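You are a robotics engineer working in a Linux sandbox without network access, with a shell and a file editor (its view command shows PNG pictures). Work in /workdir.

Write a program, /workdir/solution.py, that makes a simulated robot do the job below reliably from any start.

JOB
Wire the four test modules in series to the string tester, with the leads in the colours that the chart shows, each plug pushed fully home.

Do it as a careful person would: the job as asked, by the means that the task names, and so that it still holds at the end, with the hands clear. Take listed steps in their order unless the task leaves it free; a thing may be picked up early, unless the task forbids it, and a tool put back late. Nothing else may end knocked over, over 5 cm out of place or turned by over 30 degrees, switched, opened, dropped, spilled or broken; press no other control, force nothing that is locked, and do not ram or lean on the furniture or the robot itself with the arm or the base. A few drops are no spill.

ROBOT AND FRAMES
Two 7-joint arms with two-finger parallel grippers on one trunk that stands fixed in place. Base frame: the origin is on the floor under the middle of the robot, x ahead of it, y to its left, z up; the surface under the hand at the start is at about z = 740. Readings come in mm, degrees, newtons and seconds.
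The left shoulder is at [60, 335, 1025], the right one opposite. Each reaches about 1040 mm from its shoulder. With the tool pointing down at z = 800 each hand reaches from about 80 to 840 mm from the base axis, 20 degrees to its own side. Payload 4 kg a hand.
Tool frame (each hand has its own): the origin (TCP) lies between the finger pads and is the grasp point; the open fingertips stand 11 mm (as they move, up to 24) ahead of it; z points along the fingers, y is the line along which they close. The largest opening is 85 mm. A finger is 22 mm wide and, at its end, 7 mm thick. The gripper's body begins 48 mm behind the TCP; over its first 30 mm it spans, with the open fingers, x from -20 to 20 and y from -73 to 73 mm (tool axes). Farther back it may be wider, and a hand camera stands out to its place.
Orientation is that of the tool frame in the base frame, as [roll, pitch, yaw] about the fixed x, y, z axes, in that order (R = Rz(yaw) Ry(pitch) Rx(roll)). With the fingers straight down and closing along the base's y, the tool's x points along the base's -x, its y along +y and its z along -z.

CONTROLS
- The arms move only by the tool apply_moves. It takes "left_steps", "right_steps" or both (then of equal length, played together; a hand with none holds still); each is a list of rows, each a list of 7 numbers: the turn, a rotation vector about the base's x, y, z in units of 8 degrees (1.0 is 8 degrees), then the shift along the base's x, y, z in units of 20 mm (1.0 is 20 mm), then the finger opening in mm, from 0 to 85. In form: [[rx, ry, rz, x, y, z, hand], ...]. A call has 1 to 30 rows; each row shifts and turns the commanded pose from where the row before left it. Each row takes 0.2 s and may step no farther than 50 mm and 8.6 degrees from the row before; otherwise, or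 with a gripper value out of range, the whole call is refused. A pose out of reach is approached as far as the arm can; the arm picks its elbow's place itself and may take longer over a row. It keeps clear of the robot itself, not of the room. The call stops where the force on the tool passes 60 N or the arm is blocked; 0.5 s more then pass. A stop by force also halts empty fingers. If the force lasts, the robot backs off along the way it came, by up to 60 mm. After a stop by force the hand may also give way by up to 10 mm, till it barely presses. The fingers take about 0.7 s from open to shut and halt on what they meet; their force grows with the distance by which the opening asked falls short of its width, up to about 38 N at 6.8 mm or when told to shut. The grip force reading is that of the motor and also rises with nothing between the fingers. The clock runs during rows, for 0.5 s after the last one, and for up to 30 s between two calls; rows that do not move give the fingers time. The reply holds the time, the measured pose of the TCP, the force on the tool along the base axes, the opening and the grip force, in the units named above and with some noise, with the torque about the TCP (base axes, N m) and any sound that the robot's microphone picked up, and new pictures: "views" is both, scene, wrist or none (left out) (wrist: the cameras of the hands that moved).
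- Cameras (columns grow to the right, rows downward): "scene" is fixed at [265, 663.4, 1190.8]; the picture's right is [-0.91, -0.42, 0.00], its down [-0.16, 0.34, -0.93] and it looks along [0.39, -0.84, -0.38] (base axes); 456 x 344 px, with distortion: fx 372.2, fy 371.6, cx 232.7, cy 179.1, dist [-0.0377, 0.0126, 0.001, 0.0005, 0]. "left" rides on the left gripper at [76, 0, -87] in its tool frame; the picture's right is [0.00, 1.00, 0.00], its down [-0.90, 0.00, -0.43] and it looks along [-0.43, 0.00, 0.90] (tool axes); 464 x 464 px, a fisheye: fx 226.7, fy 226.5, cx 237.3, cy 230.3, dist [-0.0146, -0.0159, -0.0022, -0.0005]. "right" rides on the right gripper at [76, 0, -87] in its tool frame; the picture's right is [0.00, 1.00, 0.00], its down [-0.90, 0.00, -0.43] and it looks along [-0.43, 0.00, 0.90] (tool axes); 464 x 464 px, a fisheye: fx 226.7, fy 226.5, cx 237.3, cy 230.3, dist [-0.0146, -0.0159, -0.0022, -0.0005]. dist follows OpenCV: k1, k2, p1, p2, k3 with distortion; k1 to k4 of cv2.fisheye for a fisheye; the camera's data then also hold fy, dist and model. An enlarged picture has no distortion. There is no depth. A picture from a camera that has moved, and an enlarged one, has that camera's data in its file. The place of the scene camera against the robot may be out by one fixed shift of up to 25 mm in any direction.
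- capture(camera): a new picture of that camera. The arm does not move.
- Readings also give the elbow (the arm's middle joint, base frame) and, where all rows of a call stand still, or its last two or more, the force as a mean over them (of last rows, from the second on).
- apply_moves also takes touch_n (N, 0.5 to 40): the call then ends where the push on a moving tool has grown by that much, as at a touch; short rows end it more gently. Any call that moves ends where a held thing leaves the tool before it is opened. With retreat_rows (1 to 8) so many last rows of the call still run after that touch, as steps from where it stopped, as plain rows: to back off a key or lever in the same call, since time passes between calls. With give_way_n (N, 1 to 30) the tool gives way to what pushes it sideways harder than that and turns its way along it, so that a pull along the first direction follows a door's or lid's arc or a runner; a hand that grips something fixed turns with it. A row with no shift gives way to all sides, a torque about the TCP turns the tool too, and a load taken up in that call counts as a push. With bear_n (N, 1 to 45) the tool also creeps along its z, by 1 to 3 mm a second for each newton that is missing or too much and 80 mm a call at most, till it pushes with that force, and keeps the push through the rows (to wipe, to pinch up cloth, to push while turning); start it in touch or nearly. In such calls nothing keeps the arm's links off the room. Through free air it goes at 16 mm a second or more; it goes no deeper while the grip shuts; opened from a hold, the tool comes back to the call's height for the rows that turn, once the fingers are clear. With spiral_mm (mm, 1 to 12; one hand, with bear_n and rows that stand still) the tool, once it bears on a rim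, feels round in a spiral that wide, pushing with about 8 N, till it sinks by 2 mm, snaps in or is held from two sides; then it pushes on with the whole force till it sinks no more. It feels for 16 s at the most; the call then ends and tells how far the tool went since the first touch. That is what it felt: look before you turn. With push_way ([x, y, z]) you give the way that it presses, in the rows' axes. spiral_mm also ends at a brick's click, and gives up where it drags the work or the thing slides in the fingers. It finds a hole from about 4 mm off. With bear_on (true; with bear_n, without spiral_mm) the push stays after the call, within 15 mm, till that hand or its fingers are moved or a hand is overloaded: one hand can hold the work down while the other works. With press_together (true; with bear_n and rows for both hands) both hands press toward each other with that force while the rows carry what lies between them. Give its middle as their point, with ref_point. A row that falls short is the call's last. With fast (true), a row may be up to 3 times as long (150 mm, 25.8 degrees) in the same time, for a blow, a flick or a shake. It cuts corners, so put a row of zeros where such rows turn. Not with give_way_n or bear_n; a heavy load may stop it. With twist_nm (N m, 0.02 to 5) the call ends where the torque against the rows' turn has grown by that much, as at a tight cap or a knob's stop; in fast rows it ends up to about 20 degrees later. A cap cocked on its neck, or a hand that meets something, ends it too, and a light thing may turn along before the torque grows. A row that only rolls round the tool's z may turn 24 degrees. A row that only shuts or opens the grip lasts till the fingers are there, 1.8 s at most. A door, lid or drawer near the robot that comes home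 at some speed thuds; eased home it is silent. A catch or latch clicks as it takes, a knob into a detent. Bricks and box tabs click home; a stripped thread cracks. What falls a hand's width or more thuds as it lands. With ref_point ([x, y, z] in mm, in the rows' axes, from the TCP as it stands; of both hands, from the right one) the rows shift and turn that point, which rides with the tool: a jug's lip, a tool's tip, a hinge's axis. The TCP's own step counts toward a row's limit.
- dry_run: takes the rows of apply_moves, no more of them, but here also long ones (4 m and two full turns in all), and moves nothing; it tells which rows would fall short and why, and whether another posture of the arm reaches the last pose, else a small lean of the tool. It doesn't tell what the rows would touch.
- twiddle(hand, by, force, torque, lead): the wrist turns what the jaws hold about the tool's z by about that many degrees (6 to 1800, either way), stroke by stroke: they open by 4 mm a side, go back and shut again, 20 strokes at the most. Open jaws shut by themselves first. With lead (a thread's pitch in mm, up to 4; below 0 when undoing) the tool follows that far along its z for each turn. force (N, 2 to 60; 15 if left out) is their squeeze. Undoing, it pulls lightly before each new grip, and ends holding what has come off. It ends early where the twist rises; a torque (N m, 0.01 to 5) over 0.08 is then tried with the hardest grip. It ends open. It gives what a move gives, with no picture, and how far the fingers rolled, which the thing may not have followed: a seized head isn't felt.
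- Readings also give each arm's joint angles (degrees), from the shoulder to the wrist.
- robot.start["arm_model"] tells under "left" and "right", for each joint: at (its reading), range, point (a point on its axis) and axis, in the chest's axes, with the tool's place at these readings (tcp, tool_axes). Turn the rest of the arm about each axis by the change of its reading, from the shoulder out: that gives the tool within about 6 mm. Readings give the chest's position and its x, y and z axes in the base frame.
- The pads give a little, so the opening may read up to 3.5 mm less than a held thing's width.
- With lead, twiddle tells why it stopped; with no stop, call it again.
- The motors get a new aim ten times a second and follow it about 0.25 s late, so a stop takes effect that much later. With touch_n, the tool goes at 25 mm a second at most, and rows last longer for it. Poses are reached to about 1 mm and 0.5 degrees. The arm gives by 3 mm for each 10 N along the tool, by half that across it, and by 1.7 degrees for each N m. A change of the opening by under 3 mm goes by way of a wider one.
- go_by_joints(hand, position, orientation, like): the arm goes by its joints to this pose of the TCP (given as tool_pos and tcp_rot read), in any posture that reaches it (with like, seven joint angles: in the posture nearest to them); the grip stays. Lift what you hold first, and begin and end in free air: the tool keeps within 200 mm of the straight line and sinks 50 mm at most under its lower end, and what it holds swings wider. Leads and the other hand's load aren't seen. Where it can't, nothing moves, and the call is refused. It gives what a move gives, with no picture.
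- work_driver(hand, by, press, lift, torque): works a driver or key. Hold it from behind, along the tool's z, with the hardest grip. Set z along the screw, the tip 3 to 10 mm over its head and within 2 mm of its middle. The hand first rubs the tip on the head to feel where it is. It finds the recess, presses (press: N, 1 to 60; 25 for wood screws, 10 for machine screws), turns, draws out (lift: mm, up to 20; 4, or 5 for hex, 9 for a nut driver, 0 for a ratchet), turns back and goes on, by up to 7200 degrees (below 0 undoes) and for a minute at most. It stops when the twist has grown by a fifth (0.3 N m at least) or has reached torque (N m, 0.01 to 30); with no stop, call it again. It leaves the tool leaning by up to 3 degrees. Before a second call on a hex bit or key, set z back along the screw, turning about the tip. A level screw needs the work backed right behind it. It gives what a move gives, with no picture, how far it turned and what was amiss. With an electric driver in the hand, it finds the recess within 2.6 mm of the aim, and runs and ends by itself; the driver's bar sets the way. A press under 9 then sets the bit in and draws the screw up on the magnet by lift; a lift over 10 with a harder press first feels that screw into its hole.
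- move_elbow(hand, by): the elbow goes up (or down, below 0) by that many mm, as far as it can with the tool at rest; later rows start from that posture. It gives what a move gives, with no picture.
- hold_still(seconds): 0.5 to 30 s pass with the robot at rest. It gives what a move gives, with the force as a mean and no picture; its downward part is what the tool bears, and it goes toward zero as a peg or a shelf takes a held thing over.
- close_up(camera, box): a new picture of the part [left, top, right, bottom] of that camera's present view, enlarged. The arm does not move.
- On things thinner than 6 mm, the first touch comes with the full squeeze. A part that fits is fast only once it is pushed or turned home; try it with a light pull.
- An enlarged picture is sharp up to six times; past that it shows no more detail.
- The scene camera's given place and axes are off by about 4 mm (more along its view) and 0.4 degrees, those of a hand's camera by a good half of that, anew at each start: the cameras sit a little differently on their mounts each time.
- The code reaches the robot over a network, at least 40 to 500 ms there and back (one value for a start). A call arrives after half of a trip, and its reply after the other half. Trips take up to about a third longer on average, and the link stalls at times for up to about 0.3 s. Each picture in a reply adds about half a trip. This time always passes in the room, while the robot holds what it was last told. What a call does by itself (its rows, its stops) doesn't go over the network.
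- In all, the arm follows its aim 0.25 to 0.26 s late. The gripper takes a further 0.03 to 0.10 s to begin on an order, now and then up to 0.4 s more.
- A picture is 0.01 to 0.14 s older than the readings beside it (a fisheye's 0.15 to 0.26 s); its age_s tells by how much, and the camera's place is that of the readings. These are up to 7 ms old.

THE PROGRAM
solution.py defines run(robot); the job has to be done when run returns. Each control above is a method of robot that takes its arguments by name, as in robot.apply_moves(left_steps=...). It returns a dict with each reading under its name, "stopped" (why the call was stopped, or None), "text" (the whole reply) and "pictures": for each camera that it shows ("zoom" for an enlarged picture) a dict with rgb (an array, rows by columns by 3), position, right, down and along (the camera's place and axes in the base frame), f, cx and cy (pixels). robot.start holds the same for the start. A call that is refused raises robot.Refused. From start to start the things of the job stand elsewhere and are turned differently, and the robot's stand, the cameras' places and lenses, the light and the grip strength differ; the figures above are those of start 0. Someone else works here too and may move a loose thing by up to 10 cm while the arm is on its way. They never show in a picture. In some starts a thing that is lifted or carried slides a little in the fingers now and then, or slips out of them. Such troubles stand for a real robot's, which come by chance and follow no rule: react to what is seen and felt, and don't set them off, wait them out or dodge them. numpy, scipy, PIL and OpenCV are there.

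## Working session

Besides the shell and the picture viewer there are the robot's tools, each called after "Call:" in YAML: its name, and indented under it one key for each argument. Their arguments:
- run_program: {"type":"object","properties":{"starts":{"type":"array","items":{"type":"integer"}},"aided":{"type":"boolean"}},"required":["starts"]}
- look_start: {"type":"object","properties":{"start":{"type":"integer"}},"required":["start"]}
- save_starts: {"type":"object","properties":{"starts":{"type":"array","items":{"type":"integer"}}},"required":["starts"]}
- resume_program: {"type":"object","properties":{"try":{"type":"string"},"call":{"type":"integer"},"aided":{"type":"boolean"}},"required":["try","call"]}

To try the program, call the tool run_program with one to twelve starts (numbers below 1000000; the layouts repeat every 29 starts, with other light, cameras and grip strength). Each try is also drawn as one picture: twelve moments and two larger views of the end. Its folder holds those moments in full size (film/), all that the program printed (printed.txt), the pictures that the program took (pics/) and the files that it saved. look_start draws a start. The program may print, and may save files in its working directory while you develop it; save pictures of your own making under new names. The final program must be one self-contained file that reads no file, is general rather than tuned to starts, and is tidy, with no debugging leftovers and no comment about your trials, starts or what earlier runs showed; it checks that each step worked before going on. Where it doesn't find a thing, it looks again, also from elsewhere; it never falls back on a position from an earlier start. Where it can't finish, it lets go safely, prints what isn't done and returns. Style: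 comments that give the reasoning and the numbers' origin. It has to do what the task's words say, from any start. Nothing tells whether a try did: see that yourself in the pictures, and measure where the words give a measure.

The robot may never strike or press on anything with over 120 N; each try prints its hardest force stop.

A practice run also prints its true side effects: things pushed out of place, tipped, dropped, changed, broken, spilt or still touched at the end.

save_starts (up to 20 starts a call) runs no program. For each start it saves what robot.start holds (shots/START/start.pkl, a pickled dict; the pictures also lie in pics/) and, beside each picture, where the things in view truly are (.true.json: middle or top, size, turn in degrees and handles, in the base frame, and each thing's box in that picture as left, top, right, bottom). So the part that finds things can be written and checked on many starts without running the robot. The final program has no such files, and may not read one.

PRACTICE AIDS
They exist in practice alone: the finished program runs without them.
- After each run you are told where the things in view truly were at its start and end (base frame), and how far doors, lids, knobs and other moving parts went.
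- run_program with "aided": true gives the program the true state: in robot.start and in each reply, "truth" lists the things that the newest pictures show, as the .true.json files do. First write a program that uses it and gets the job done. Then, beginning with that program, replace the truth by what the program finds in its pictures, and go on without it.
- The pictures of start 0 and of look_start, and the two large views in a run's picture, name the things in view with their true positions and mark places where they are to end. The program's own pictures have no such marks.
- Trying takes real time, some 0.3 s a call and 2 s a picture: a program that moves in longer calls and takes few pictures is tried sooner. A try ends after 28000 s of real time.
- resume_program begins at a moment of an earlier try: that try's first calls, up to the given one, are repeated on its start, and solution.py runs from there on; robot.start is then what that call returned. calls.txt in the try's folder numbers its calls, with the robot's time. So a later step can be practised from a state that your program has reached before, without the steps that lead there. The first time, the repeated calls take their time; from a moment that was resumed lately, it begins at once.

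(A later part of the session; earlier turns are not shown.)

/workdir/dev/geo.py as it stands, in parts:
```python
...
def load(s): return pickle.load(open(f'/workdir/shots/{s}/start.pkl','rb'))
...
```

View /workdir/view/a.png

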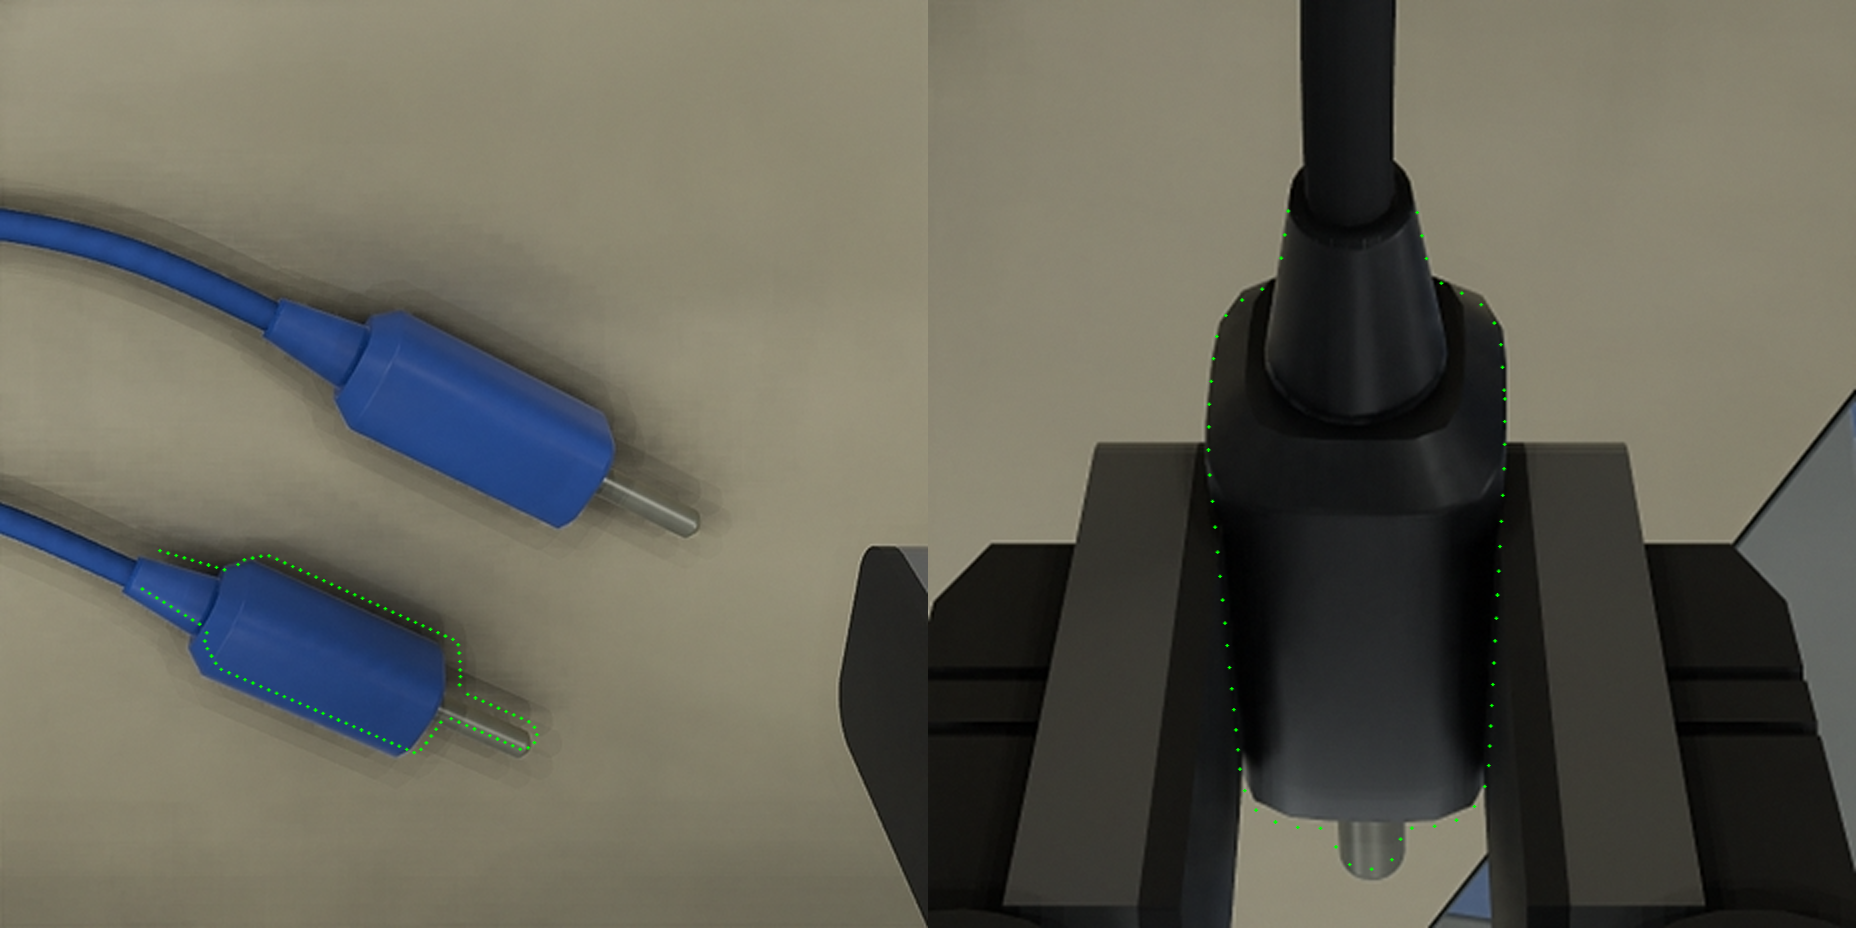

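```bash
cd /workdir && ls -la . dev src runs view | head -120 && cat src/a_head.py src/b_vision.py
```

```text
.:
total 44
drwxr-xr-x  9 agent agent 4096 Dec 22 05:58 .
drwxr-xr-x 22 root  root  4096 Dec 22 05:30 ..
drwxr-xr-x  2 agent agent 4096 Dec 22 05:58 dev
drwxr-xr-x  2 agent agent 4096 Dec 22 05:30 pics
drwxr-xr-x  6 agent agent 4096 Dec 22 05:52 runs
drwxr-xr-x 31 agent agent 4096 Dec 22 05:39 shots
-rw-r--r--  1 agent agent 4812 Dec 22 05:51 solution.py
drwxr-xr-x  2 agent agent 4096 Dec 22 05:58 src
drwxr-xr-x  3 agent agent 4096 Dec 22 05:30 start0
drwxr-xr-x  2 agent agent 4096 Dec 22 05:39 view

dev:
total 56
drwxr-xr-x 2 agent agent 4096 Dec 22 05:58 .
drwxr-xr-x 9 agent agent 4096 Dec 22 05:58 ..
-rw-r--r-- 1 agent agent 2156 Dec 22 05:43 base.py
-rw-r--r-- 1 agent agent 1119 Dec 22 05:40 e1.py
-rw-r--r-- 1 agent agent 1382 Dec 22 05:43 e2.py
-rw-r--r-- 1 agent agent 1675 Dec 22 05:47 e3.py
-rw-r--r-- 1 agent agent 2656 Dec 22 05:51 e4.py
-rw-r--r-- 1 agent agent 1425 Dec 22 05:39 geo.py
-rw-r--r-- 1 agent agent 1503 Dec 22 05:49 kin.py
-rw-r--r-- 1 agent agent  692 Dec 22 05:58 lib.py
-rw-r--r-- 1 agent agent  595 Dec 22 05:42 m.py
-rw-r--r-- 1 agent agent  592 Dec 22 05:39 mont.py
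-rw-r--r-- 1 agent agent 1267 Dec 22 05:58 t1.py
-rw-r--r-- 1 agent agent  824 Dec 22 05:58 t2.py

runs:
total 24
drwxr-xr-x 6 agent agent 4096 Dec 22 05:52 .
drwxr-xr-x 9 agent agent 4096 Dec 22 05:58 ..
drwxr-xr-x 4 agent agent 4096 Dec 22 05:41 003_start0
drwxr-xr-x 4 agent agent 4096 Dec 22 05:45 004_start0
drwxr-xr-x 4 agent agent 4096 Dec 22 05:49 005_start0
drwxr-xr-x 4 agent agent 4096 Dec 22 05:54 006_start0

src:
total 28
drwxr-xr-x 2 agent agent  4096 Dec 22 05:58 .
drwxr-xr-x 9 agent agent  4096 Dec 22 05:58 ..
-rw-r--r-- 1 agent agent  3921 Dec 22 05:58 a_head.py
-rw-r--r-- 1 agent agent 12347 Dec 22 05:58 b_vision.py

view:
total 20056
drwxr-xr-x 2 agent agent    4096 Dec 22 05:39 .
drwxr-xr-x 9 agent agent    4096 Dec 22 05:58 ..
-rw-r--r-- 1 agent agent 1380344 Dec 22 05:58 a.png
-rw-r--r-- 1 agent agent 2593872 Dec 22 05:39 scene_0.png
-rw-r--r-- 1 agent agent 2622185 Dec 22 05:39 scene_12.png
-rw-r--r-- 1 agent agent 2593280 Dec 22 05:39 scene_18.png
-rw-r--r-- 1 agent agent 2142024 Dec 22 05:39 scene_24.png
-rw-r--r-- 1 agent agent 2572153 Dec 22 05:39 scene_6.png
-rw-r--r-- 1 agent agent 3446211 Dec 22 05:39 top_0.png
-rw-r--r-- 1 agent agent 3165349 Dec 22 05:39 top_15.png
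"""Wire four test modules in series to the string tester.

A plug lies flat and has to go in upright.  It is gripped with the fingers at 66 degrees to its
pin, so the hand leans 24 degrees to pick it up and 66 degrees, towards the robot, to push it in.
Held like that, the hand's own camera looks along the plug and sees both the pin and the socket.

Lengths are in mm and places in the base frame.  Sizes of the things were measured in enlarged
pictures; those of the hand and the cameras come from the robot's description.
"""
import itertools

import cv2
import numpy as np
from scipy.ndimage import map_coordinates
from scipy.optimize import least_squares
from scipy.spatial.transform import Rotation

HANDS = ("left", "right")
UP = np.array([0.0, 0.0, 1.0])

# The wall chart: (colour of the lead, one socket, the other socket).
CHART = (("blue", "module 1 +", "module 2 -"),
         ("blue", "module 2 +", "module 3 -"),
         ("blue", "module 3 +", "module 4 -"),
         ("black", "module 1 -", "tester -"),
         ("red", "tester +", "module 4 +"))

# The units are bolted down in one row; this is how far each stands to the left of the tester.
UNITS = {"module 1": 295.0, "module 2": 155.0, "tester": 0.0, "module 3": -155.0, "module 4": -295.0}
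SOCKET_PITCH = 50.0     # between the two sockets of a unit
DISC_RADIUS = 10.0      # the red (+) or black (-) disc round each hole
BOX_HEIGHT = 35.0       # of the sockets above the bench
BENCH_Z = 740.0         # from the robot's description; refined from the sockets

# A plug, along its axis from its middle: the pin's tip, the body's front, the boot's end.
TIP, FRONT, BOOT_END = 30.5, 14.5, -30.5
HALF_WIDTH = 7.0        # the body is a rounded square of 14 mm
# Its parts as rings: (place on the axis, half width, exponent of the superellipse).
PLUG_PARTS = {"body": ((FRONT, 7.0, 4), (-15.5, 7.0, 4), (-18.5, 5.2, 4)),
              "boot": ((-18.5, 4.2, 2), (BOOT_END, 2.6, 2)),
              "pin": ((FRONT, 2.0, 2), (TIP - 1.0, 2.0, 2), (TIP, 1.2, 2)),
              "cable": ((BOOT_END, 2.3, 2), (BOOT_END - 15.0, 3.0, 2))}


class Failed(Exception):
    """A step did not work; the text says which."""


def unit(v):
    v = np.asarray(v, float)
    return v / np.maximum(np.linalg.norm(v, axis=-1, keepdims=True), 1e-9)


def turn(axis, degrees):
    return Rotation.from_rotvec(unit(axis) * np.radians(degrees)).as_matrix()


def rotvec(matrix):
    return Rotation.from_matrix(matrix).as_rotvec()


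def frame_along(axis, up=UP):
    """Axes (as columns) whose x is `axis` and whose z is as near to `up` as can be."""
    x = unit(axis)
    y = np.cross(up, x)
    y = unit(y if np.linalg.norm(y) > 1e-3 else np.cross([1.0, 0.0, 0.0], x))
    return np.column_stack([x, y, np.cross(x, y)])


def hand_axes(bearing, lean):
    """Tool axes with the camera on the side `bearing` (degrees from the base's x), and the hand
    leaning to that side by `lean` degrees from straight down."""
    return turn(UP, bearing) @ turn([0, 1, 0], lean) @ np.diag([1.0, -1.0, -1.0])


class Pose:
    """A place and three axes (columns); `a @ b` is the pose b, given in a, in a's parent frame."""

    def __init__(self, at, axes):
        self.at, self.axes = np.array(at, float), np.array(axes, float)

    def __matmul__(self, other):
        return Pose(self.place(other.at), self.axes @ other.axes)

    def inverse(self):
        return Pose(-self.axes.T @ self.at, self.axes.T)

    def place(self, points):
        return np.asarray(points, float) @ self.axes.T + self.at

    def local(self, points):
        return (np.asarray(points, float) - self.at) @ self.axes

    def shifted(self, by):
        return Pose(self.at + by, self.axes)

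    def nudged(self, step):
        """Shifted by step[:3] and turned by the rotation vector step[3:], both in its own axes."""
        return self @ Pose(step[:3], Rotation.from_rotvec(step[3:]).as_matrix())


# ---------------------------------------------------------------------------------- pictures

BENCH_RGB = np.array([150.0, 140.0, 118.0])     # pictures are balanced so that the bench has this


class View:
    """One picture of a hand's camera.  `eye` holds that camera's mounting error and colour gains."""

    def __init__(self, picture, eye):
        axes = np.column_stack([picture["right"], picture["down"], picture["along"]])
        self.given = Pose(picture["position"], Rotation.from_matrix(axes).as_matrix())
        self.pose = self.given.nudged(eye["mount"])
        self.focal = np.array([picture["f"], picture.get("fy", picture["f"])])
        self.centre = np.array([picture["cx"], picture["cy"]])
        self.bend = picture["dist"] if picture.get("model") == "fisheye" else None
        self.rgb = (np.asarray(picture["rgb"], float) * eye["gain"]).astype(np.float32)
        self.tints = {}

    def project(self, points):
        x, y, z = np.moveaxis(self.pose.local(points), -1, 0)
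        if self.bend is None:
            scale = 1 / np.maximum(z, 1e-3)
        else:
            r = np.hypot(x, y) + 1e-9
            angle = np.arctan2(r, z)
            scale = angle * np.polyval([*self.bend[::-1], 1.0], angle ** 2) / r
        return np.stack([x * scale, y * scale], -1) * self.focal + self.centre

    def shows(self, points):
        """Whether points are in the picture and not behind the nearly shut fingers, which stand up
        to 4 degrees under the camera's axis, with their knuckles lower down at both sides."""
        x, y, z = np.moveaxis(self.pose.local(points), -1, 0)
        pixel = self.project(points)
        return ((pixel > 1).all(-1) & (pixel < np.array(self.rgb.shape[1::-1]) - 2).all(-1)
                & (np.hypot(x, y) < 1.8 * z) & (y < 0.06 * z + 0.5 * np.maximum(0, abs(x) - 0.25 * z)))

    def mm_per_pixel(self, point):
        return np.linalg.norm(point - self.pose.at) / self.focal[0]

    def tint(self, colour):
        """How like a plug of that colour each pixel is: about 0 on the bench and 1 on the plug."""
        if colour not in self.tints:
            r, g, b = cv2.split(cv2.GaussianBlur(self.rgb, (0, 0), 0.6))
            if colour == "blue":
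                tint = (np.minimum(b - r, 2 * (b - g)) / (b + r + 20) + 0.05) / 0.45
            elif colour == "red":
                tint = ((r - np.maximum(g, b)) / (r + g + 20) - 0.05) / 0.36
            else:
                # Dark, and not merely a dark blue or the beige of a shadow on the bench.
                top = np.maximum(np.maximum(r, g), b)
                tint = (130 - top) / 85 - 2 * np.maximum(0, abs(b - r) / (b + r + 20) - 0.05)
            self.tints[colour] = np.clip(tint, 0, 1.1)
        return self.tints[colour]

    def read(self, image, points):
        return read_pixels(image, self.project(points))


def read_pixels(image, pixels):
    if image.ndim == 3:
        return np.stack([read_pixels(layer, pixels) for layer in cv2.split(image)], -1)
    return map_coordinates(image, [pixels[..., 1], pixels[..., 0]], order=1, mode="nearest")


def grid(xs, ys, z):
    x, y = np.meshgrid(xs, ys, indexing="ij")
    return np.stack([x, y, np.full(x.shape, float(z))], -1)


def mosaic(views, colour, points):
    """The tint at the points, each from the view that sees it most steeply; and which are seen."""
    tint, best = np.zeros(points.shape[:-1], np.float32), np.zeros(points.shape[:-1])
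    for view in views:
        steep = unit(view.pose.at - points)[..., 2] * view.shows(points)
        better = steep > best
        tint[better] = view.read(view.tint(colour), points[better])
        best[better] = steep[better]
    return tint, best > 0


# ---------------------------------------------------------------------------------- plugs

def _patch(along, across):
    return np.array([(s, t) for s in along for t in across], float)


# What a plug looks like from the side: points (along, across) and what their tint counts for.
# A bare cable fills a third of the body and goes on past its front, so it scores about nothing.
PLUG_PATCHES = ((_patch(np.arange(-14, 12.1, 3.25), (-4.5, 4.5)), 0.6),
                (_patch(np.arange(-14, 12.1, 3.25), (0,)), 0.2),
                (_patch((-21, -25, -29, -33), (0,)), 0.2),
                (_patch(np.arange(-14, 12.1, 3.25), (-11, 11)), -0.5),
                (_patch((-24, -28), (-7, 7)), -0.2),
                (_patch((21, 25), (-4, 0, 4)), -0.3))
PLUG_POINTS = np.vstack([points for points, _ in PLUG_PATCHES])
PLUG_WEIGHTS = np.concatenate([np.full(len(points), w / len(points)) for points, w in PLUG_PATCHES])


class Plug:
    """A plug as seen: its pose has x along the pin.  `score` is about 0.9 for a clear sight."""

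    def __init__(self, colour, pose, score):
        self.colour, self.pose, self.score = colour, pose, score


def likeness(views, colour, centres, axes):
    """For plugs supposed at these centres along these axes, how well the views bear each out."""
    total, seen = 0.0, 0.0
    for view in views:
        side = unit(np.cross(axes, centres - view.pose.at))
        points = (centres[:, None] + PLUG_POINTS[:, :1] * axes[:, None]
                  + PLUG_POINTS[:, 1:] * side[:, None])
        shown = view.shows(centres + FRONT * axes) & view.shows(centres - FRONT * axes)
        total = total + shown * (view.read(view.tint(colour), points) @ PLUG_WEIGHTS)
        seen = seen + shown
    return total / np.maximum(seen, min(len(views), 2))


def spot_plugs(view, colour, points, cell):
    """Plugs in one view, taken to lie flat in the plane of a grid of points `cell` apart."""
    tint, seen = mosaic([view], colour, points)
    reach = int(40 / cell)
    bearings = np.radians(np.arange(0, 360, 15))
    scores = []
    for bearing in bearings:
        c, s = np.cos(bearing), np.sin(bearing)
        cells = np.round(PLUG_POINTS @ [[c, s], [-s, c]] / cell).astype(int) + reach
        kernel = np.zeros((2 * reach + 1,) * 2, np.float32)
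        np.add.at(kernel, tuple(cells.T), PLUG_WEIGHTS)
        scores.append(cv2.filter2D(tint, -1, kernel, borderType=cv2.BORDER_CONSTANT))
    best = np.max(scores, 0) * cv2.erode(seen.astype(np.uint8), np.ones((reach // 2,) * 2))
    peaks = np.argwhere((best > 0.4) & (best == cv2.dilate(best, np.ones((5, 5)))))
    plugs, rng = [], np.random.default_rng(0)
    for i, j in sorted(peaks, key=lambda ij: -best[tuple(ij)])[:16]:
        centre, bearing = points[i, j], bearings[np.argmax([score[i, j] for score in scores])]
        for spread in (1.0, 0.4):
            centres = centre + rng.normal(size=(120, 3)) * [1.5 * spread, 1.5 * spread, 0]
            angles = bearing + rng.normal(size=120) * 0.12 * spread
            axes = np.column_stack([np.cos(angles), np.sin(angles), 0 * angles])
            score = likeness([view], colour, centres, axes)
            top = np.argsort(-score)[:8]
            centre, bearing = centres[top].mean(0), angles[top].mean()
        axis = [np.cos(bearing), np.sin(bearing), 0]
        plugs.append(Plug(colour, Pose(centre, frame_along(axis)), score[top].mean()))
    return distinct(plugs)


def distinct(plugs):
    """The best of each bunch of sightings that overlap, as two real plugs cannot."""
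    kept = []
    for plug in sorted(plugs, key=lambda p: -p.score):
        if all((abs(other.pose.local(plug.pose.at)) > [30, 11, 14]).any() for other in kept):
            kept.append(plug)
    return kept


def _rings(part):
    angle = np.linspace(0, 2 * np.pi, 24, endpoint=False)
    round_ = np.column_stack([np.cos(angle), np.sin(angle)])
    return np.vstack([np.column_stack([np.full(24, s), r * np.sign(round_) * abs(round_) ** (2 / n)])
                      for s, r, n in part])


PLUG_RINGS = {name: _rings(part) for name, part in PLUG_PARTS.items()}


def outline(view, pose, parts):
    """Points of the plug (in its own frame) on its outline in a view, the outward normals there
    and the part that each belongs to."""
    hulls = {}
    for name, ring in PLUG_RINGS.items():
        pixels = view.project(pose.place(ring)).astype(np.float32)
        order = cv2.convexHull(pixels, returnPoints=False).ravel()
        hulls[name] = (ring[order], pixels[order])
    spacing = 1.2 / view.mm_per_pixel(pose.at)
    points, normals, names = [], [], []
    for name in parts:
        ring, pixels = hulls[name]
        run = np.r_[0, np.cumsum(np.linalg.norm(np.roll(pixels, -1, 0) - pixels, axis=1))]
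        for at in np.arange(0, run[-1], spacing):
            i = np.searchsorted(run, at, "right") - 1
            j, share = (i + 1) % len(ring), (at - run[i]) / (run[i + 1] - run[i])
            pixel = pixels[i] + share * (pixels[j] - pixels[i])
            if any(cv2.pointPolygonTest(hull, pixel.tolist(), True) > -0.4 * spacing
                   for other, (_, hull) in hulls.items() if other != name):
                continue
            normal = unit((pixels[j] - pixels[i])[::-1] * [1, -1])
            points.append(ring[i] + share * (ring[j] - ring[i]))
            normals.append(normal * np.sign(normal @ (pixel - pixels.mean(0))))
            names.append(name)
    return np.array(points), np.array(normals), np.array(names)


def find_edges(profiles, offsets):
    """Where each row of `profiles` (the strength of an edge at these offsets) peaks, and how high.
    Nearer peaks are favoured, so that the edges of neighbouring things count for less."""
    favoured = profiles * np.exp(-0.5 * (offsets / offsets[-1]) ** 2)
    rows, i = np.arange(len(profiles)), np.clip(favoured.argmax(1), 1, len(offsets) - 2)
    low, mid, high = (profiles[rows, i + k] for k in (-1, 0, 1))
    between = np.clip(0.5 * (low - high) / np.minimum(low - 2 * mid + high, -1e-6), -1, 1)
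    return offsets[i] + between * (offsets[1] - offsets[0]), mid


def tint_edges(view, colour, pose, reach):
    """Outline points, their normals, the pixels where the plug's tint really ends, and weights."""
    points, normals, _ = outline(view, pose, ("body", "boot"))
    scale = view.mm_per_pixel(pose.at)
    offsets = np.linspace(-1, 1, 21) * max(reach / scale, 1.5)
    pixels = view.project(pose.place(points))
    line = pixels[:, None] + offsets[:, None] * normals[:, None]
    step = normals[:, None] * max(1.0, 0.4 / scale)
    tint = view.tint(colour)
    shift, drop = find_edges(read_pixels(tint, line - step) - read_pixels(tint, line + step), offsets)
    weights = np.clip(drop / 0.3, 0, 1) * view.shows(pose.place(points))
    return points, normals, pixels + shift[:, None] * normals, weights


def fit_outline(views, pose, edges, slack, reaches):
    """Moves a plug's pose until its outline lies on the edges found in the views.

    `slack` is how far it may be off at the start (shifts, then turns, in its own axes).
    Gives the pose, the share of the outline that found an edge within 0.6 mm, and the spread
    that is left in each of the six directions."""
    start, slack, step = pose, np.asarray(slack, float), np.zeros(6)
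    for reach in reaches:
        found = [(view, *edges(view, start.nudged(step * slack), reach)) for view in views]

        def misses(step):
            moved = start.nudged(step * slack)
            return np.concatenate([((view.project(moved.place(points)) - pixels) * normals).sum(1)
                                   * view.mm_per_pixel(moved.at)
                                   for view, points, normals, pixels, _ in found])

        weights = np.concatenate([f[-1] for f in found])
        # An edge is good to about a pixel, and to the 0.4 mm by which a camera's place is known.
        noise = np.concatenate([np.full(len(f[1]), np.hypot(0.4, f[0].mm_per_pixel(pose.at)))
                                for f in found])
        for _ in range(3):
            miss = misses(step)
            slope = np.column_stack([(misses(step + 1e-3 * e) - miss) / 1e-3 for e in np.eye(6)])
            trust = weights / noise ** 2 / (1 + (miss / (0.3 * reach)) ** 2) ** 2
            normal = slope.T @ (slope * trust[:, None]) + np.eye(6)
            step = step - np.linalg.solve(normal, slope.T @ (miss * trust) + step)
    hits = (abs(misses(step)) < np.maximum(0.6, noise)) & (weights > 0.4)
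    return (start.nudged(step * slack), hits.sum() / max(1, (weights > 0).sum()),
            slack * np.sqrt(np.diag(np.linalg.inv(normal))))
```

```bash
cd /workdir && cat dev/geo.py dev/base.py dev/kin.py dev/lib.py dev/m.py dev/t1.py dev/t2.py; cat dev/e4.py
```

```text
import numpy as np,cv2,json,pickle
def load(s): return pickle.load(open(f'/workdir/shots/{s}/start.pkl','rb'))
def truth(s):
    out=[]
    for c in ('scene','left','right'):
        for t in json.load(open(f'/workdir/shots/{s}/pics/000_{c}.true.json'))['things']:
            t.pop('box',None)
            if t not in out: out.append(t)
    return out
def loadpic(path):
    p=json.load(open(path[:-4]+'.json'))
    p={k:(np.array(v) if isinstance(v,list) else v) for k,v in p.items()}
    p['rgb']=cv2.imread(path)[:,:,::-1].copy()
    return p
def project(p,P):
    d=np.asarray(P,float)-p['position']
    x,y,z=d@p['right'],d@p['down'],d@p['along']
    fy=p.get('fy',p['f'])
    if p.get('model')=='fisheye':
        r=np.hypot(x,y)+1e-9; th=np.arctan2(r,z); k=p['dist']; t2=th*th
        s=th*(1+t2*(k[0]+t2*(k[1]+t2*(k[2]+t2*k[3]))))/r
        u,v=x*s,y*s
    else:
        u,v=x/z,y/z
        if p.get('model')=='radial':
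            k=p['dist']; r2=u*u+v*v; g=1+r2*(k[0]+r2*(k[1]+r2*k[4]))
            u,v=u*g+2*k[2]*u*v+k[3]*(r2+2*u*u), v*g+k[2]*(r2+2*v*v)+2*k[3]*u*v
    return np.stack([p['cx']+p['f']*u,p['cy']+fy*v],-1)
def topdown(p,z,x0=330,x1=900,y0=-550,y1=550,res=1.0):
    xs=np.arange(x1,x0,-res); ys=np.arange(y1,y0,-res)
    X,Y=np.meshgrid(xs,ys,indexing='ij')
    uv=project(p,np.stack([X,Y,np.full_like(X,z)],-1)).astype(np.float32)
    return cv2.remap(p['rgb'],uv[...,0],uv[...,1],cv2.INTER_CUBIC)
import numpy as np, cv2, time, pickle
from scipy.spatial.transform import Rotation as Rot
np.set_printoptions(precision=2,suppress=True,linewidth=200)
def unit(v):
    v=np.asarray(v,float); return v/np.linalg.norm(v)
DOWN=np.array([[-1.,0,0],[0,1,0],[0,0,-1]])
UP=np.array([0,0,1.])
def Rz(d): return Rot.from_euler('z',d,degrees=True).as_matrix()
def Ry(d): return Rot.from_euler('y',d,degrees=True).as_matrix()
def ori(az,tilt):
    # az: azimuth of camera side, tilt>0: tool leans toward the camera side
    return Rz(az-180)@Ry(-tilt)@DOWN
class Bot:
    def __init__(s,robot):
        s.r=robot; s.last=robot.start; s.grip={h:min(85.,float(robot.start[h+'_opening'])) for h in('left','right')}
        s.cmd={h:s.pose(h) for h in('left','right')}
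    def pose(s,h):
        return np.array(s.last[h+'_tool_pos'],float),Rot.from_euler('xyz',s.last[h+'_tcp_rot'],degrees=True).as_matrix()
    def rows(s,h,p,R=None,grip=None,step=40,turn=8,n=None):
        p0,R0=s.cmd[h]
        if R is None:R=R0
        if grip is not None: s.grip[h]=grip
        rv=np.degrees(Rot.from_matrix(R@R0.T).as_rotvec()); d=np.asarray(p,float)-p0
        n=n or int(max(1,np.ceil(np.linalg.norm(d)/step),np.ceil(np.linalg.norm(rv)/turn)))
        return [list(map(float,rv/n/8))+list(map(float,d/n/20))+[float(s.grip[h])]]*n,R
    def move(s,h,p,R=None,grip=None,step=40,turn=8,still=0,**kw):
        rows,R=s.rows(h,p,R,grip,step,turn)
        rows=rows+[[0]*6+[s.grip[h]]]*still
        s.cmd[h]=(np.array(p,float),R)
        while rows:
            s.last=s.r.apply_moves(**{h+'_steps':rows[:30]},**kw); rows=rows[30:]
            if s.last['stopped']: print('stopped',s.last['stopped']); s.cmd[h]=s.pose(h); break
        s.rep(h)
        return s.last
    def rep(s,h):
        q,Q=s.pose(h); p,R=s.cmd[h]; L=s.last
        print(L['clock'],h,q,'err',q-p,np.degrees(Rot.from_matrix(Q@R.T).as_rotvec()),'F',L[h+'_force'],'op',L[h+'_opening'],L[h+'_grasp_force'],'J',L[h+'_joint angles'])
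        known=('clock','left_','right_','chest')
        for l in L['text'].split('\n'):
            if not l.startswith(known) and 'joints allow' not in l: print('   >>',l[:300])
import numpy as np
from scipy.spatial.transform import Rotation as Rot
def rot(axis,ang):
    x,y,z=axis; c,s=np.cos(ang),np.sin(ang); C=1-c
    return np.array([[c+x*x*C,x*y*C-z*s,x*z*C+y*s],[y*x*C+z*s,c+y*y*C,y*z*C-x*s],[z*x*C-y*s,z*y*C+x*s,c+z*z*C]])
def rotvec(R): return Rot.from_matrix(R).as_rotvec()
class Arm:
    def __init__(s,start,h):
        m=start['arm_model'][h]; C=np.array(start['chest axes']).T; o=np.array(start['chest position'])
        s.q0=np.radians(m['at']); s.lim=np.radians(m['range'])
        s.pt=np.array(m['point'])@C.T+o; s.ax=np.array(m['axis'])@C.T; s.ax/=np.linalg.norm(s.ax,axis=1)[:,None]
        s.p0=C@np.array(m['tcp'])+o; s.R0=C@np.array(m['tool_axes']).T
    def fk(s,q):
        R=np.eye(3);t=np.zeros(3);P=np.zeros((7,3));A=np.zeros((7,3))
        for i in range(7):
            P[i]=R@s.pt[i]+t;A[i]=R@s.ax[i]
            Q=rot(A[i],q[i]-s.q0[i]); R=Q@R; t=Q@(t-P[i])+P[i]
        p=R@s.p0+t
        J=np.vstack([np.cross(A,p-P).T/1000,A.T])
        return p,R@s.R0,J,P
    def ik(s,q,p,R,it=10,W=None):
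        for _ in range(it):
            a,A,J,_=s.fk(q); e=np.r_[(p-a)/1000,rotvec(R@A.T)]
            if np.abs(e).max()<1e-5:break
            JW=J.T if W is None else W[:,None]*J.T
            q=q+JW@np.linalg.solve(J@JW+1e-6*np.eye(6),e)
        return q
    def line(s,q,p,R,n=30,**k):
        p0,R0,_,_=s.fk(q); rv=rotvec(R@R0.T)
        for t in np.arange(1,n+1)/n: q=s.ik(q,p0+t*(p-p0),Rot.from_rotvec(rv*t).as_matrix()@R0,**k)
        return q
import sys,glob,json,pickle,re,os
sys.path.insert(0,'/workdir/dev')
for f in sorted(glob.glob('/workdir/src/[a-y]_*.py')): exec(compile(open(f).read(),f,'exec'))
from geo import load,truth,loadpic
np.set_printoptions(precision=2,suppress=True,linewidth=200)
def eye0(): return {'mount':np.zeros(6),'gain':np.ones(3)}
def draw(view,poses,sc=2,parts=('body','boot','pin')):
    im=cv2.resize(np.clip(view.rgb,0,255).astype(np.uint8)[:,:,::-1],None,fx=sc,fy=sc,interpolation=cv2.INTER_CUBIC)
    for pose in poses:
        pts,_,_=outline(view,pose,parts)
        for u,v in (view.project(pose.place(pts))+.5)*sc-.5: cv2.circle(im,(int(u*8),int(v*8)),9,(0,255,0),-1,cv2.LINE_AA,3)
    return im
import sys,cv2,numpy as np,os
# m.py out cols scale files...
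out,cols,sc=sys.argv[1],int(sys.argv[2]),float(sys.argv[3])
ims=[]
for f in sys.argv[4:]:
    im=cv2.imread(f); im=cv2.resize(im,None,fx=sc,fy=sc,interpolation=cv2.INTER_CUBIC if sc>1 else cv2.INTER_AREA)
    cv2.putText(im,os.path.basename(f)[:-4],(3,14),0,0.5,(0,255,255),1); ims.append(im)
H=max(i.shape[0] for i in ims);W=max(i.shape[1] for i in ims)
rows=(len(ims)+cols-1)//cols
M=np.zeros((rows*H,cols*W,3),np.uint8)
for k,i in enumerate(ims): M[k//cols*H:k//cols*H+i.shape[0],k%cols*W:k%cols*W+i.shape[1]]=i
cv2.imwrite(out,M)
from lib import *
import time
good=[];bad=[];err=[]
for s in range(29):
    d=load(s); T=truth(s)
    X=697 if s in(0,2,3,4,5,8,12,13,14,18,19,21,23) else 747
    for h in HANDS:
        e=eye0(); v=View(d['pictures'][h],e)
        g=grid(np.arange(X-270,X-50,10),v.pose.at[1]+np.arange(-100,100,10),740)
        e['gain']=BENCH_RGB/np.median(v.read(v.rgb,g).reshape(-1,3),0); v=View(d['pictures'][h],e)
        pts=grid(np.arange(X-310,X-20,2.),v.pose.at[1]+np.arange(-260,260,2.),747)
        for col in ('blue','red','black'):
            t0=time.time();P=spot_plugs(v,col,pts,2.);dt=time.time()-t0
            tt=[np.array(t['centre']) for t in T if t['name']==col+' banana plug']
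            for p in P:
                dd=min(np.linalg.norm(t-p.pose.at) for t in tt)
                if dd<9: good.append((p.score,s,h,col)); err.append(dd)
                else: bad.append((p.score,s,h,col,p.pose.at,dd))
            for t in tt:
                if abs(t[1]-v.pose.at[1])<230 and v.shows(t+[25,0,0]) and not any(np.linalg.norm(t-p.pose.at)<9 for p in P): print('missed',s,h,col,t)
print(dt,len(good),np.percentile([g[0] for g in good],[0,1,5,25,50]),np.percentile(err,[50,90,100]))
print(sorted(good)[:10])
for b in sorted(bad,key=lambda b:-b[0])[:25]: print(b)
from lib import *
import time
P='/workdir/runs/003_start0/pics/'
vs=[View(loadpic(P+f),eye0()) for f in ('004_zoom.png','002_zoom.png','009_left.png')]
pose=Pose([596,180,747],frame_along([.5,.87,0]))
t0=time.time()
p,sh,sp=fit_outline(vs,pose,lambda v,p,r:tint_edges(v,'blue',p,r),[5,5,5,.3,.2,.2],[4,2,1,1])
print(p.at,p.axes,sh,sp,time.time()-t0)
ims=[draw(vs[0],[p])]
P='/workdir/runs/006_start0/pics/'
v=View(loadpic(P+'018_zoom.png'),eye0())
tool=Pose([475.5,94,827.5],hand_axes(np.degrees(np.arctan2(27,-9))+180,24))
pose=Pose([472.5,102,747+58.2],frame_along([-9,27,0]))
p,sh,sp=fit_outline([v],pose,lambda v,p,r:tint_edges(v,'black',p,r),[3,3,3,.05,.05,.05],[4,2,1,1,.5])
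print(pose.local(p.at),np.degrees(rotvec(pose.axes.T@p.axes)),sh,sp)
ims.append(draw(v,[p]))
cv2.imwrite('/workdir/view/a.png',np.hstack(ims))
def servo(b,h,p,R,n=3):
    for i in range(n):
        q,Q=b.pose(h); c,C=b.cmd[h]
        if np.linalg.norm(q-p)<0.3: break
        b.move(h,c+(p-q),R@Q.T@C); print('      servo',b.pose(h)[0]-p)
def run(robot):
    b=Bot(robot); h='left'; t0=time.time()
    al=np.radians(66)
    c=np.array([472,101,747.]); a=unit([-9,27,0]); az=np.degrees(np.arctan2(a[1],a[0]))+180
    R=ori(az,24)
    up=23*np.sin(al)+11*np.cos(al)+3-7; back=4+23*np.cos(al)+11*np.sin(al)
    t=c+a*(14.5-back)+UP*up
    eul=lambda R:[float(v) for v in Rot.from_matrix(R).as_euler('xyz',degrees=True)]
    b.last=robot.go_by_joints(hand=h,position=[float(v) for v in t+[0,0,120]],orientation=eul(R),like=[40,40,0,90,40,60,30]); b.cmd[h]=(t+[0,0,120],R); b.rep(h)
    b.move(h,t+[0,0,30],R,grip=26)
    robot.close_up(camera='left',box=[190,140,290,240])
    b.move(h,t+[0,0,5],R,still=2); servo(b,h,t+[0,0,5],R)
    b.move(h,b.cmd[h][0]-[0,0,5]); servo(b,h,t,R)
    b.move(h,b.cmd[h][0],grip=0)
    robot.close_up(camera='left',box=[198,210,278,290])
    b.move(h,t+[0,0,60],R)
    robot.close_up(camera='left',box=[198,210,278,290])
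    b.move(h,t+[60,50,90],ori(az,-66))
    robot.close_up(camera='left',box=[198,210,278,290])
    R2=ori(360,-66)
    s=np.array([697.5,215,775])
    t2=s+np.array([-up,0,16+back])
    b.move(h,t2+[-60,0,20],R2)
    robot.close_up(camera='left',box=[198,210,278,290])
    b.move(h,t2+[0,0,20],R2)
    robot.close_up(camera='left',box=[198,210,278,290])
    for off in ([3,0],[0,2.2],[-1.5,0],[0,0]):
        p=t2+[off[0],off[1],3]
        b.move(h,p,R2,still=2); servo(b,h,p,R2,2); print('OFF',off)
        robot.close_up(camera='left',box=[198,210,278,290])
        b.move(h,b.cmd[h][0]-[0,0,8],touch_n=4,step=1); print('depth',t2[2]-b.pose(h)[0][2])
        if off!=[0,0]: b.move(h,b.cmd[h][0]+[0,0,8])
    for i in range(8):
        b.move(h,b.cmd[h][0]-[0,0,2],still=2); print('depth',t2[2]-b.pose(h)[0][2])
        if b.last['left_force'][2]>25: break
    robot.close_up(camera='left',box=[198,210,278,290])
    for i in range(5):
        b.move(h,b.cmd[h][0]+[0,0,1.2],still=2); print('depth',t2[2]-b.pose(h)[0][2])
        if b.last['left_force'][2]<-3: break
    b.move(h,b.cmd[h][0],grip=26,still=2)
    b.move(h,b.cmd[h][0]-R2[:,2]*60)
    robot.close_up(camera='left',box=[178,160,298,280])
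    b.move(h,[560,215,980],R2)
    b.last=robot.go_by_joints(hand=h,position=[600,200,960],orientation=eul(DOWN),like=[0,40,-30,75,20,70,150]); b.cmd[h]=(np.array([600,200,960.]),DOWN); b.rep(h)
    b.move(h,b.cmd[h][0],grip=85,still=2,views='both')
    print(time.time()-t0)
    for t in b.last['truth']:
        if 'black' in t['name']:print(t)
```

```bash
cd /workdir && ls runs/*/pics | head -120; python3 dev/m.py view/a.png 3 1 start0/pics/000_scene.png start0/pics/000_left.png start0/pics/000_right.png runs/006_start0/pics/018_zoom.png runs/003_start0/pics/004_zoom.png runs/003_start0/pics/002_zoom.png; python3 -c "
import pickle
d=pickle.load(open('shots/0/start.pkl','rb'))
print(d.keys()); print(d['arm_model']); print(d['text'] if 'text' in d else '')
"
```

```text
runs/003_start0/pics:
000_left.json
000_left.png
000_right.json
000_right.png
000_scene.json
000_scene.png
001_left.json
001_left.png
002_zoom.json
002_zoom.png
003_left.json
003_left.png
004_zoom.json
004_zoom.png
006_left.json
006_left.png
006_scene.json
006_scene.png
007_zoom.json
007_zoom.png
009_left.json
009_left.png
009_scene.json
009_scene.png
010_zoom.json
010_zoom.png
011_zoom.json
011_zoom.png

runs/004_start0/pics:
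000_left.json
000_left.png
000_right.json
000_right.png
000_scene.json
000_scene.png
001_left.json
001_left.png
001_scene.json
001_scene.png
002_left.json
002_left.png
003_left.json
003_left.png
004_left.json
004_left.png
005_zoom.json
005_zoom.png
006_left.json
006_left.png
006_scene.json
006_scene.png
007_left.json
007_left.png
007_scene.json
007_scene.png
008_left.json
008_left.png
008_scene.json
008_scene.png
009_left.json
009_left.png
009_scene.json
009_scene.png
010_zoom.json
010_zoom.png
011_right.json
011_right.png
011_scene.json
011_scene.png
012_zoom.json
012_zoom.png
014_zoom.json
014_zoom.png
015_left.json
015_left.png
015_scene.json
015_scene.png
016_zoom.json
016_zoom.png
017_zoom.json
017_zoom.png
019_left.json
019_left.png
019_scene.json
019_scene.png
020_left.json
020_left.png
020_scene.json
020_scene.png

runs/005_start0/pics:
000_left.json
000_left.png
000_right.json
000_right.png
000_scene.json
000_scene.png
005_right.json
005_right.png
006_zoom.json
006_zoom.png
009_right.json
009_right.png
010_zoom.json
010_zoom.png
015_zoom.json
015_zoom.png
016_zoom.json
016_zoom.png
017_zoom.json
017_zoom.png
018_zoom.json
018_zoom.png
019_zoom.json
019_zoom.png
020_zoom.json
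020_zoom.png
022_right.json
dict_keys(['stopped', 'text', 'clock', 'left_tool_pos', 'left_tcp_rot', 'left_force', 'left_ft_torque', 'left_opening', 'left_grasp_force', 'left_joint angles', 'left_elbow', 'right_tool_pos', 'right_tcp_rot', 'right_force', 'right_ft_torque', 'right_opening', 'right_grasp_force', 'right_joint angles', 'right_elbow', 'chest position', 'chest axes', 'pictures', 'arm_model'])
{'left': {'at': [-0.29, 29.93, -34.31, 76.9, 16.7, 78.17, 146.14], 'range': [[-175.0, 175.0], [-126.0, 126.0], [-175.0, 175.0], [2.0, 145.0], [-175.0, 175.0], [-117.0, 117.0], [-175.0, 175.0]], 'point': [[60.0, 330.0, -128.4], [60.0, 335.4, 0.0], [164.9, 342.3, 182.3], [266.8, 337.5, 366.4], [433.2, 218.7, 325.5], [519.2, 160.8, 303.8], [519.1, 160.6, 136.3]], 'axis': [[0.0, 0.0, -1.0], [-0.0051, 1.0, 0.0], [0.499, 0.0025, 0.8666], [0.4843, 0.8284, -0.2813], [0.813, -0.5449, -0.205], [0.5568, 0.8307, 0.0], [0.0001, 0.0, -1.0]], 'slides': [False, False, False, False, False, False, False], 'tcp': [519.1, 160.6, -5.7], 'tool_axes': [[-1.0, -0.0005, -0.0001], [-0.0005, 1.0, 0.0], [0.0001, 0.0, -1.0]]}, 'right': {'at': [-41.56, 32.94, -80.8, 86.1, 32.48, 88.26, 141.4], 'range': [[-175.0, 175.0], [-126.0, 126.0], [-175.0, 175.0], [2.0, 145.0], [-175.0, 175.0], [-117.0, 117.0], [-175.0, 175.0]], 'point': [[60.0, -330.0, -128.4], [56.4, -334.0, 0.0], [137.8, -414.7, 176.6], [220.1, -486.3, 356.5], [379.7, -352.1, 353.8], [462.3, -285.9, 350.6], [462.3, -285.7, 183.2]], 'axis': [[0.0, 0.0, 1.0], [0.6634, 0.7483, 0.0], [-0.4069, 0.3607, -0.8393], [-0.5138, 0.6692, 0.5367], [-0.7812, -0.6236, 0.0297], [-0.6238, 0.7815, -0.0001], [-0.0006, -0.0003, 1.0]], 'slides': [False, False, False, False, False, False, False], 'tcp': [462.4, -285.6, 41.1], 'tool_axes': [[-1.0, 0.0001, -0.0006], [0.0001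, 1.0, 0.0003], [0.0006, 0.0003, -1.0]]}}
clock: 0.0
left_tool_pos: [519.2, 160.8, 1019.0]
left_tcp_rot: [-180.0, 0.0, 180.0]
left_force: [-0.4, -0.2, 0.2]
left_ft_torque: [0.01, -0.04, -0.01]
left_opening: 85.0
left_grasp_force: 0.0
left_joint angles: [-0.3, 29.9, -34.3, 76.9, 16.7, 78.2, 146.1]
left_elbow: [267.0, 339.9, 1390.3]
right_tool_pos: [462.6, -285.4, 1066.1]
right_tcp_rot: [180.0, 0.0, 180.0]
right_force: [-0.4, -0.5, 0.5]
right_ft_torque: [0.0, 0.03, -0.01]
right_opening: 85.1
right_grasp_force: 0.0
right_joint angles: [-41.6, 32.9, -80.8, 86.1, 32.5, 88.3, 141.4]
right_elbow: [221.1, -486.3, 1381.8]
chest position: [0.0, 0.1, 1024.7]
chest axes: [[1.0, 0.0004, 0.0], [-0.0004, 1.0, 0.0], [0.0, 0.0, 1.0]]
```

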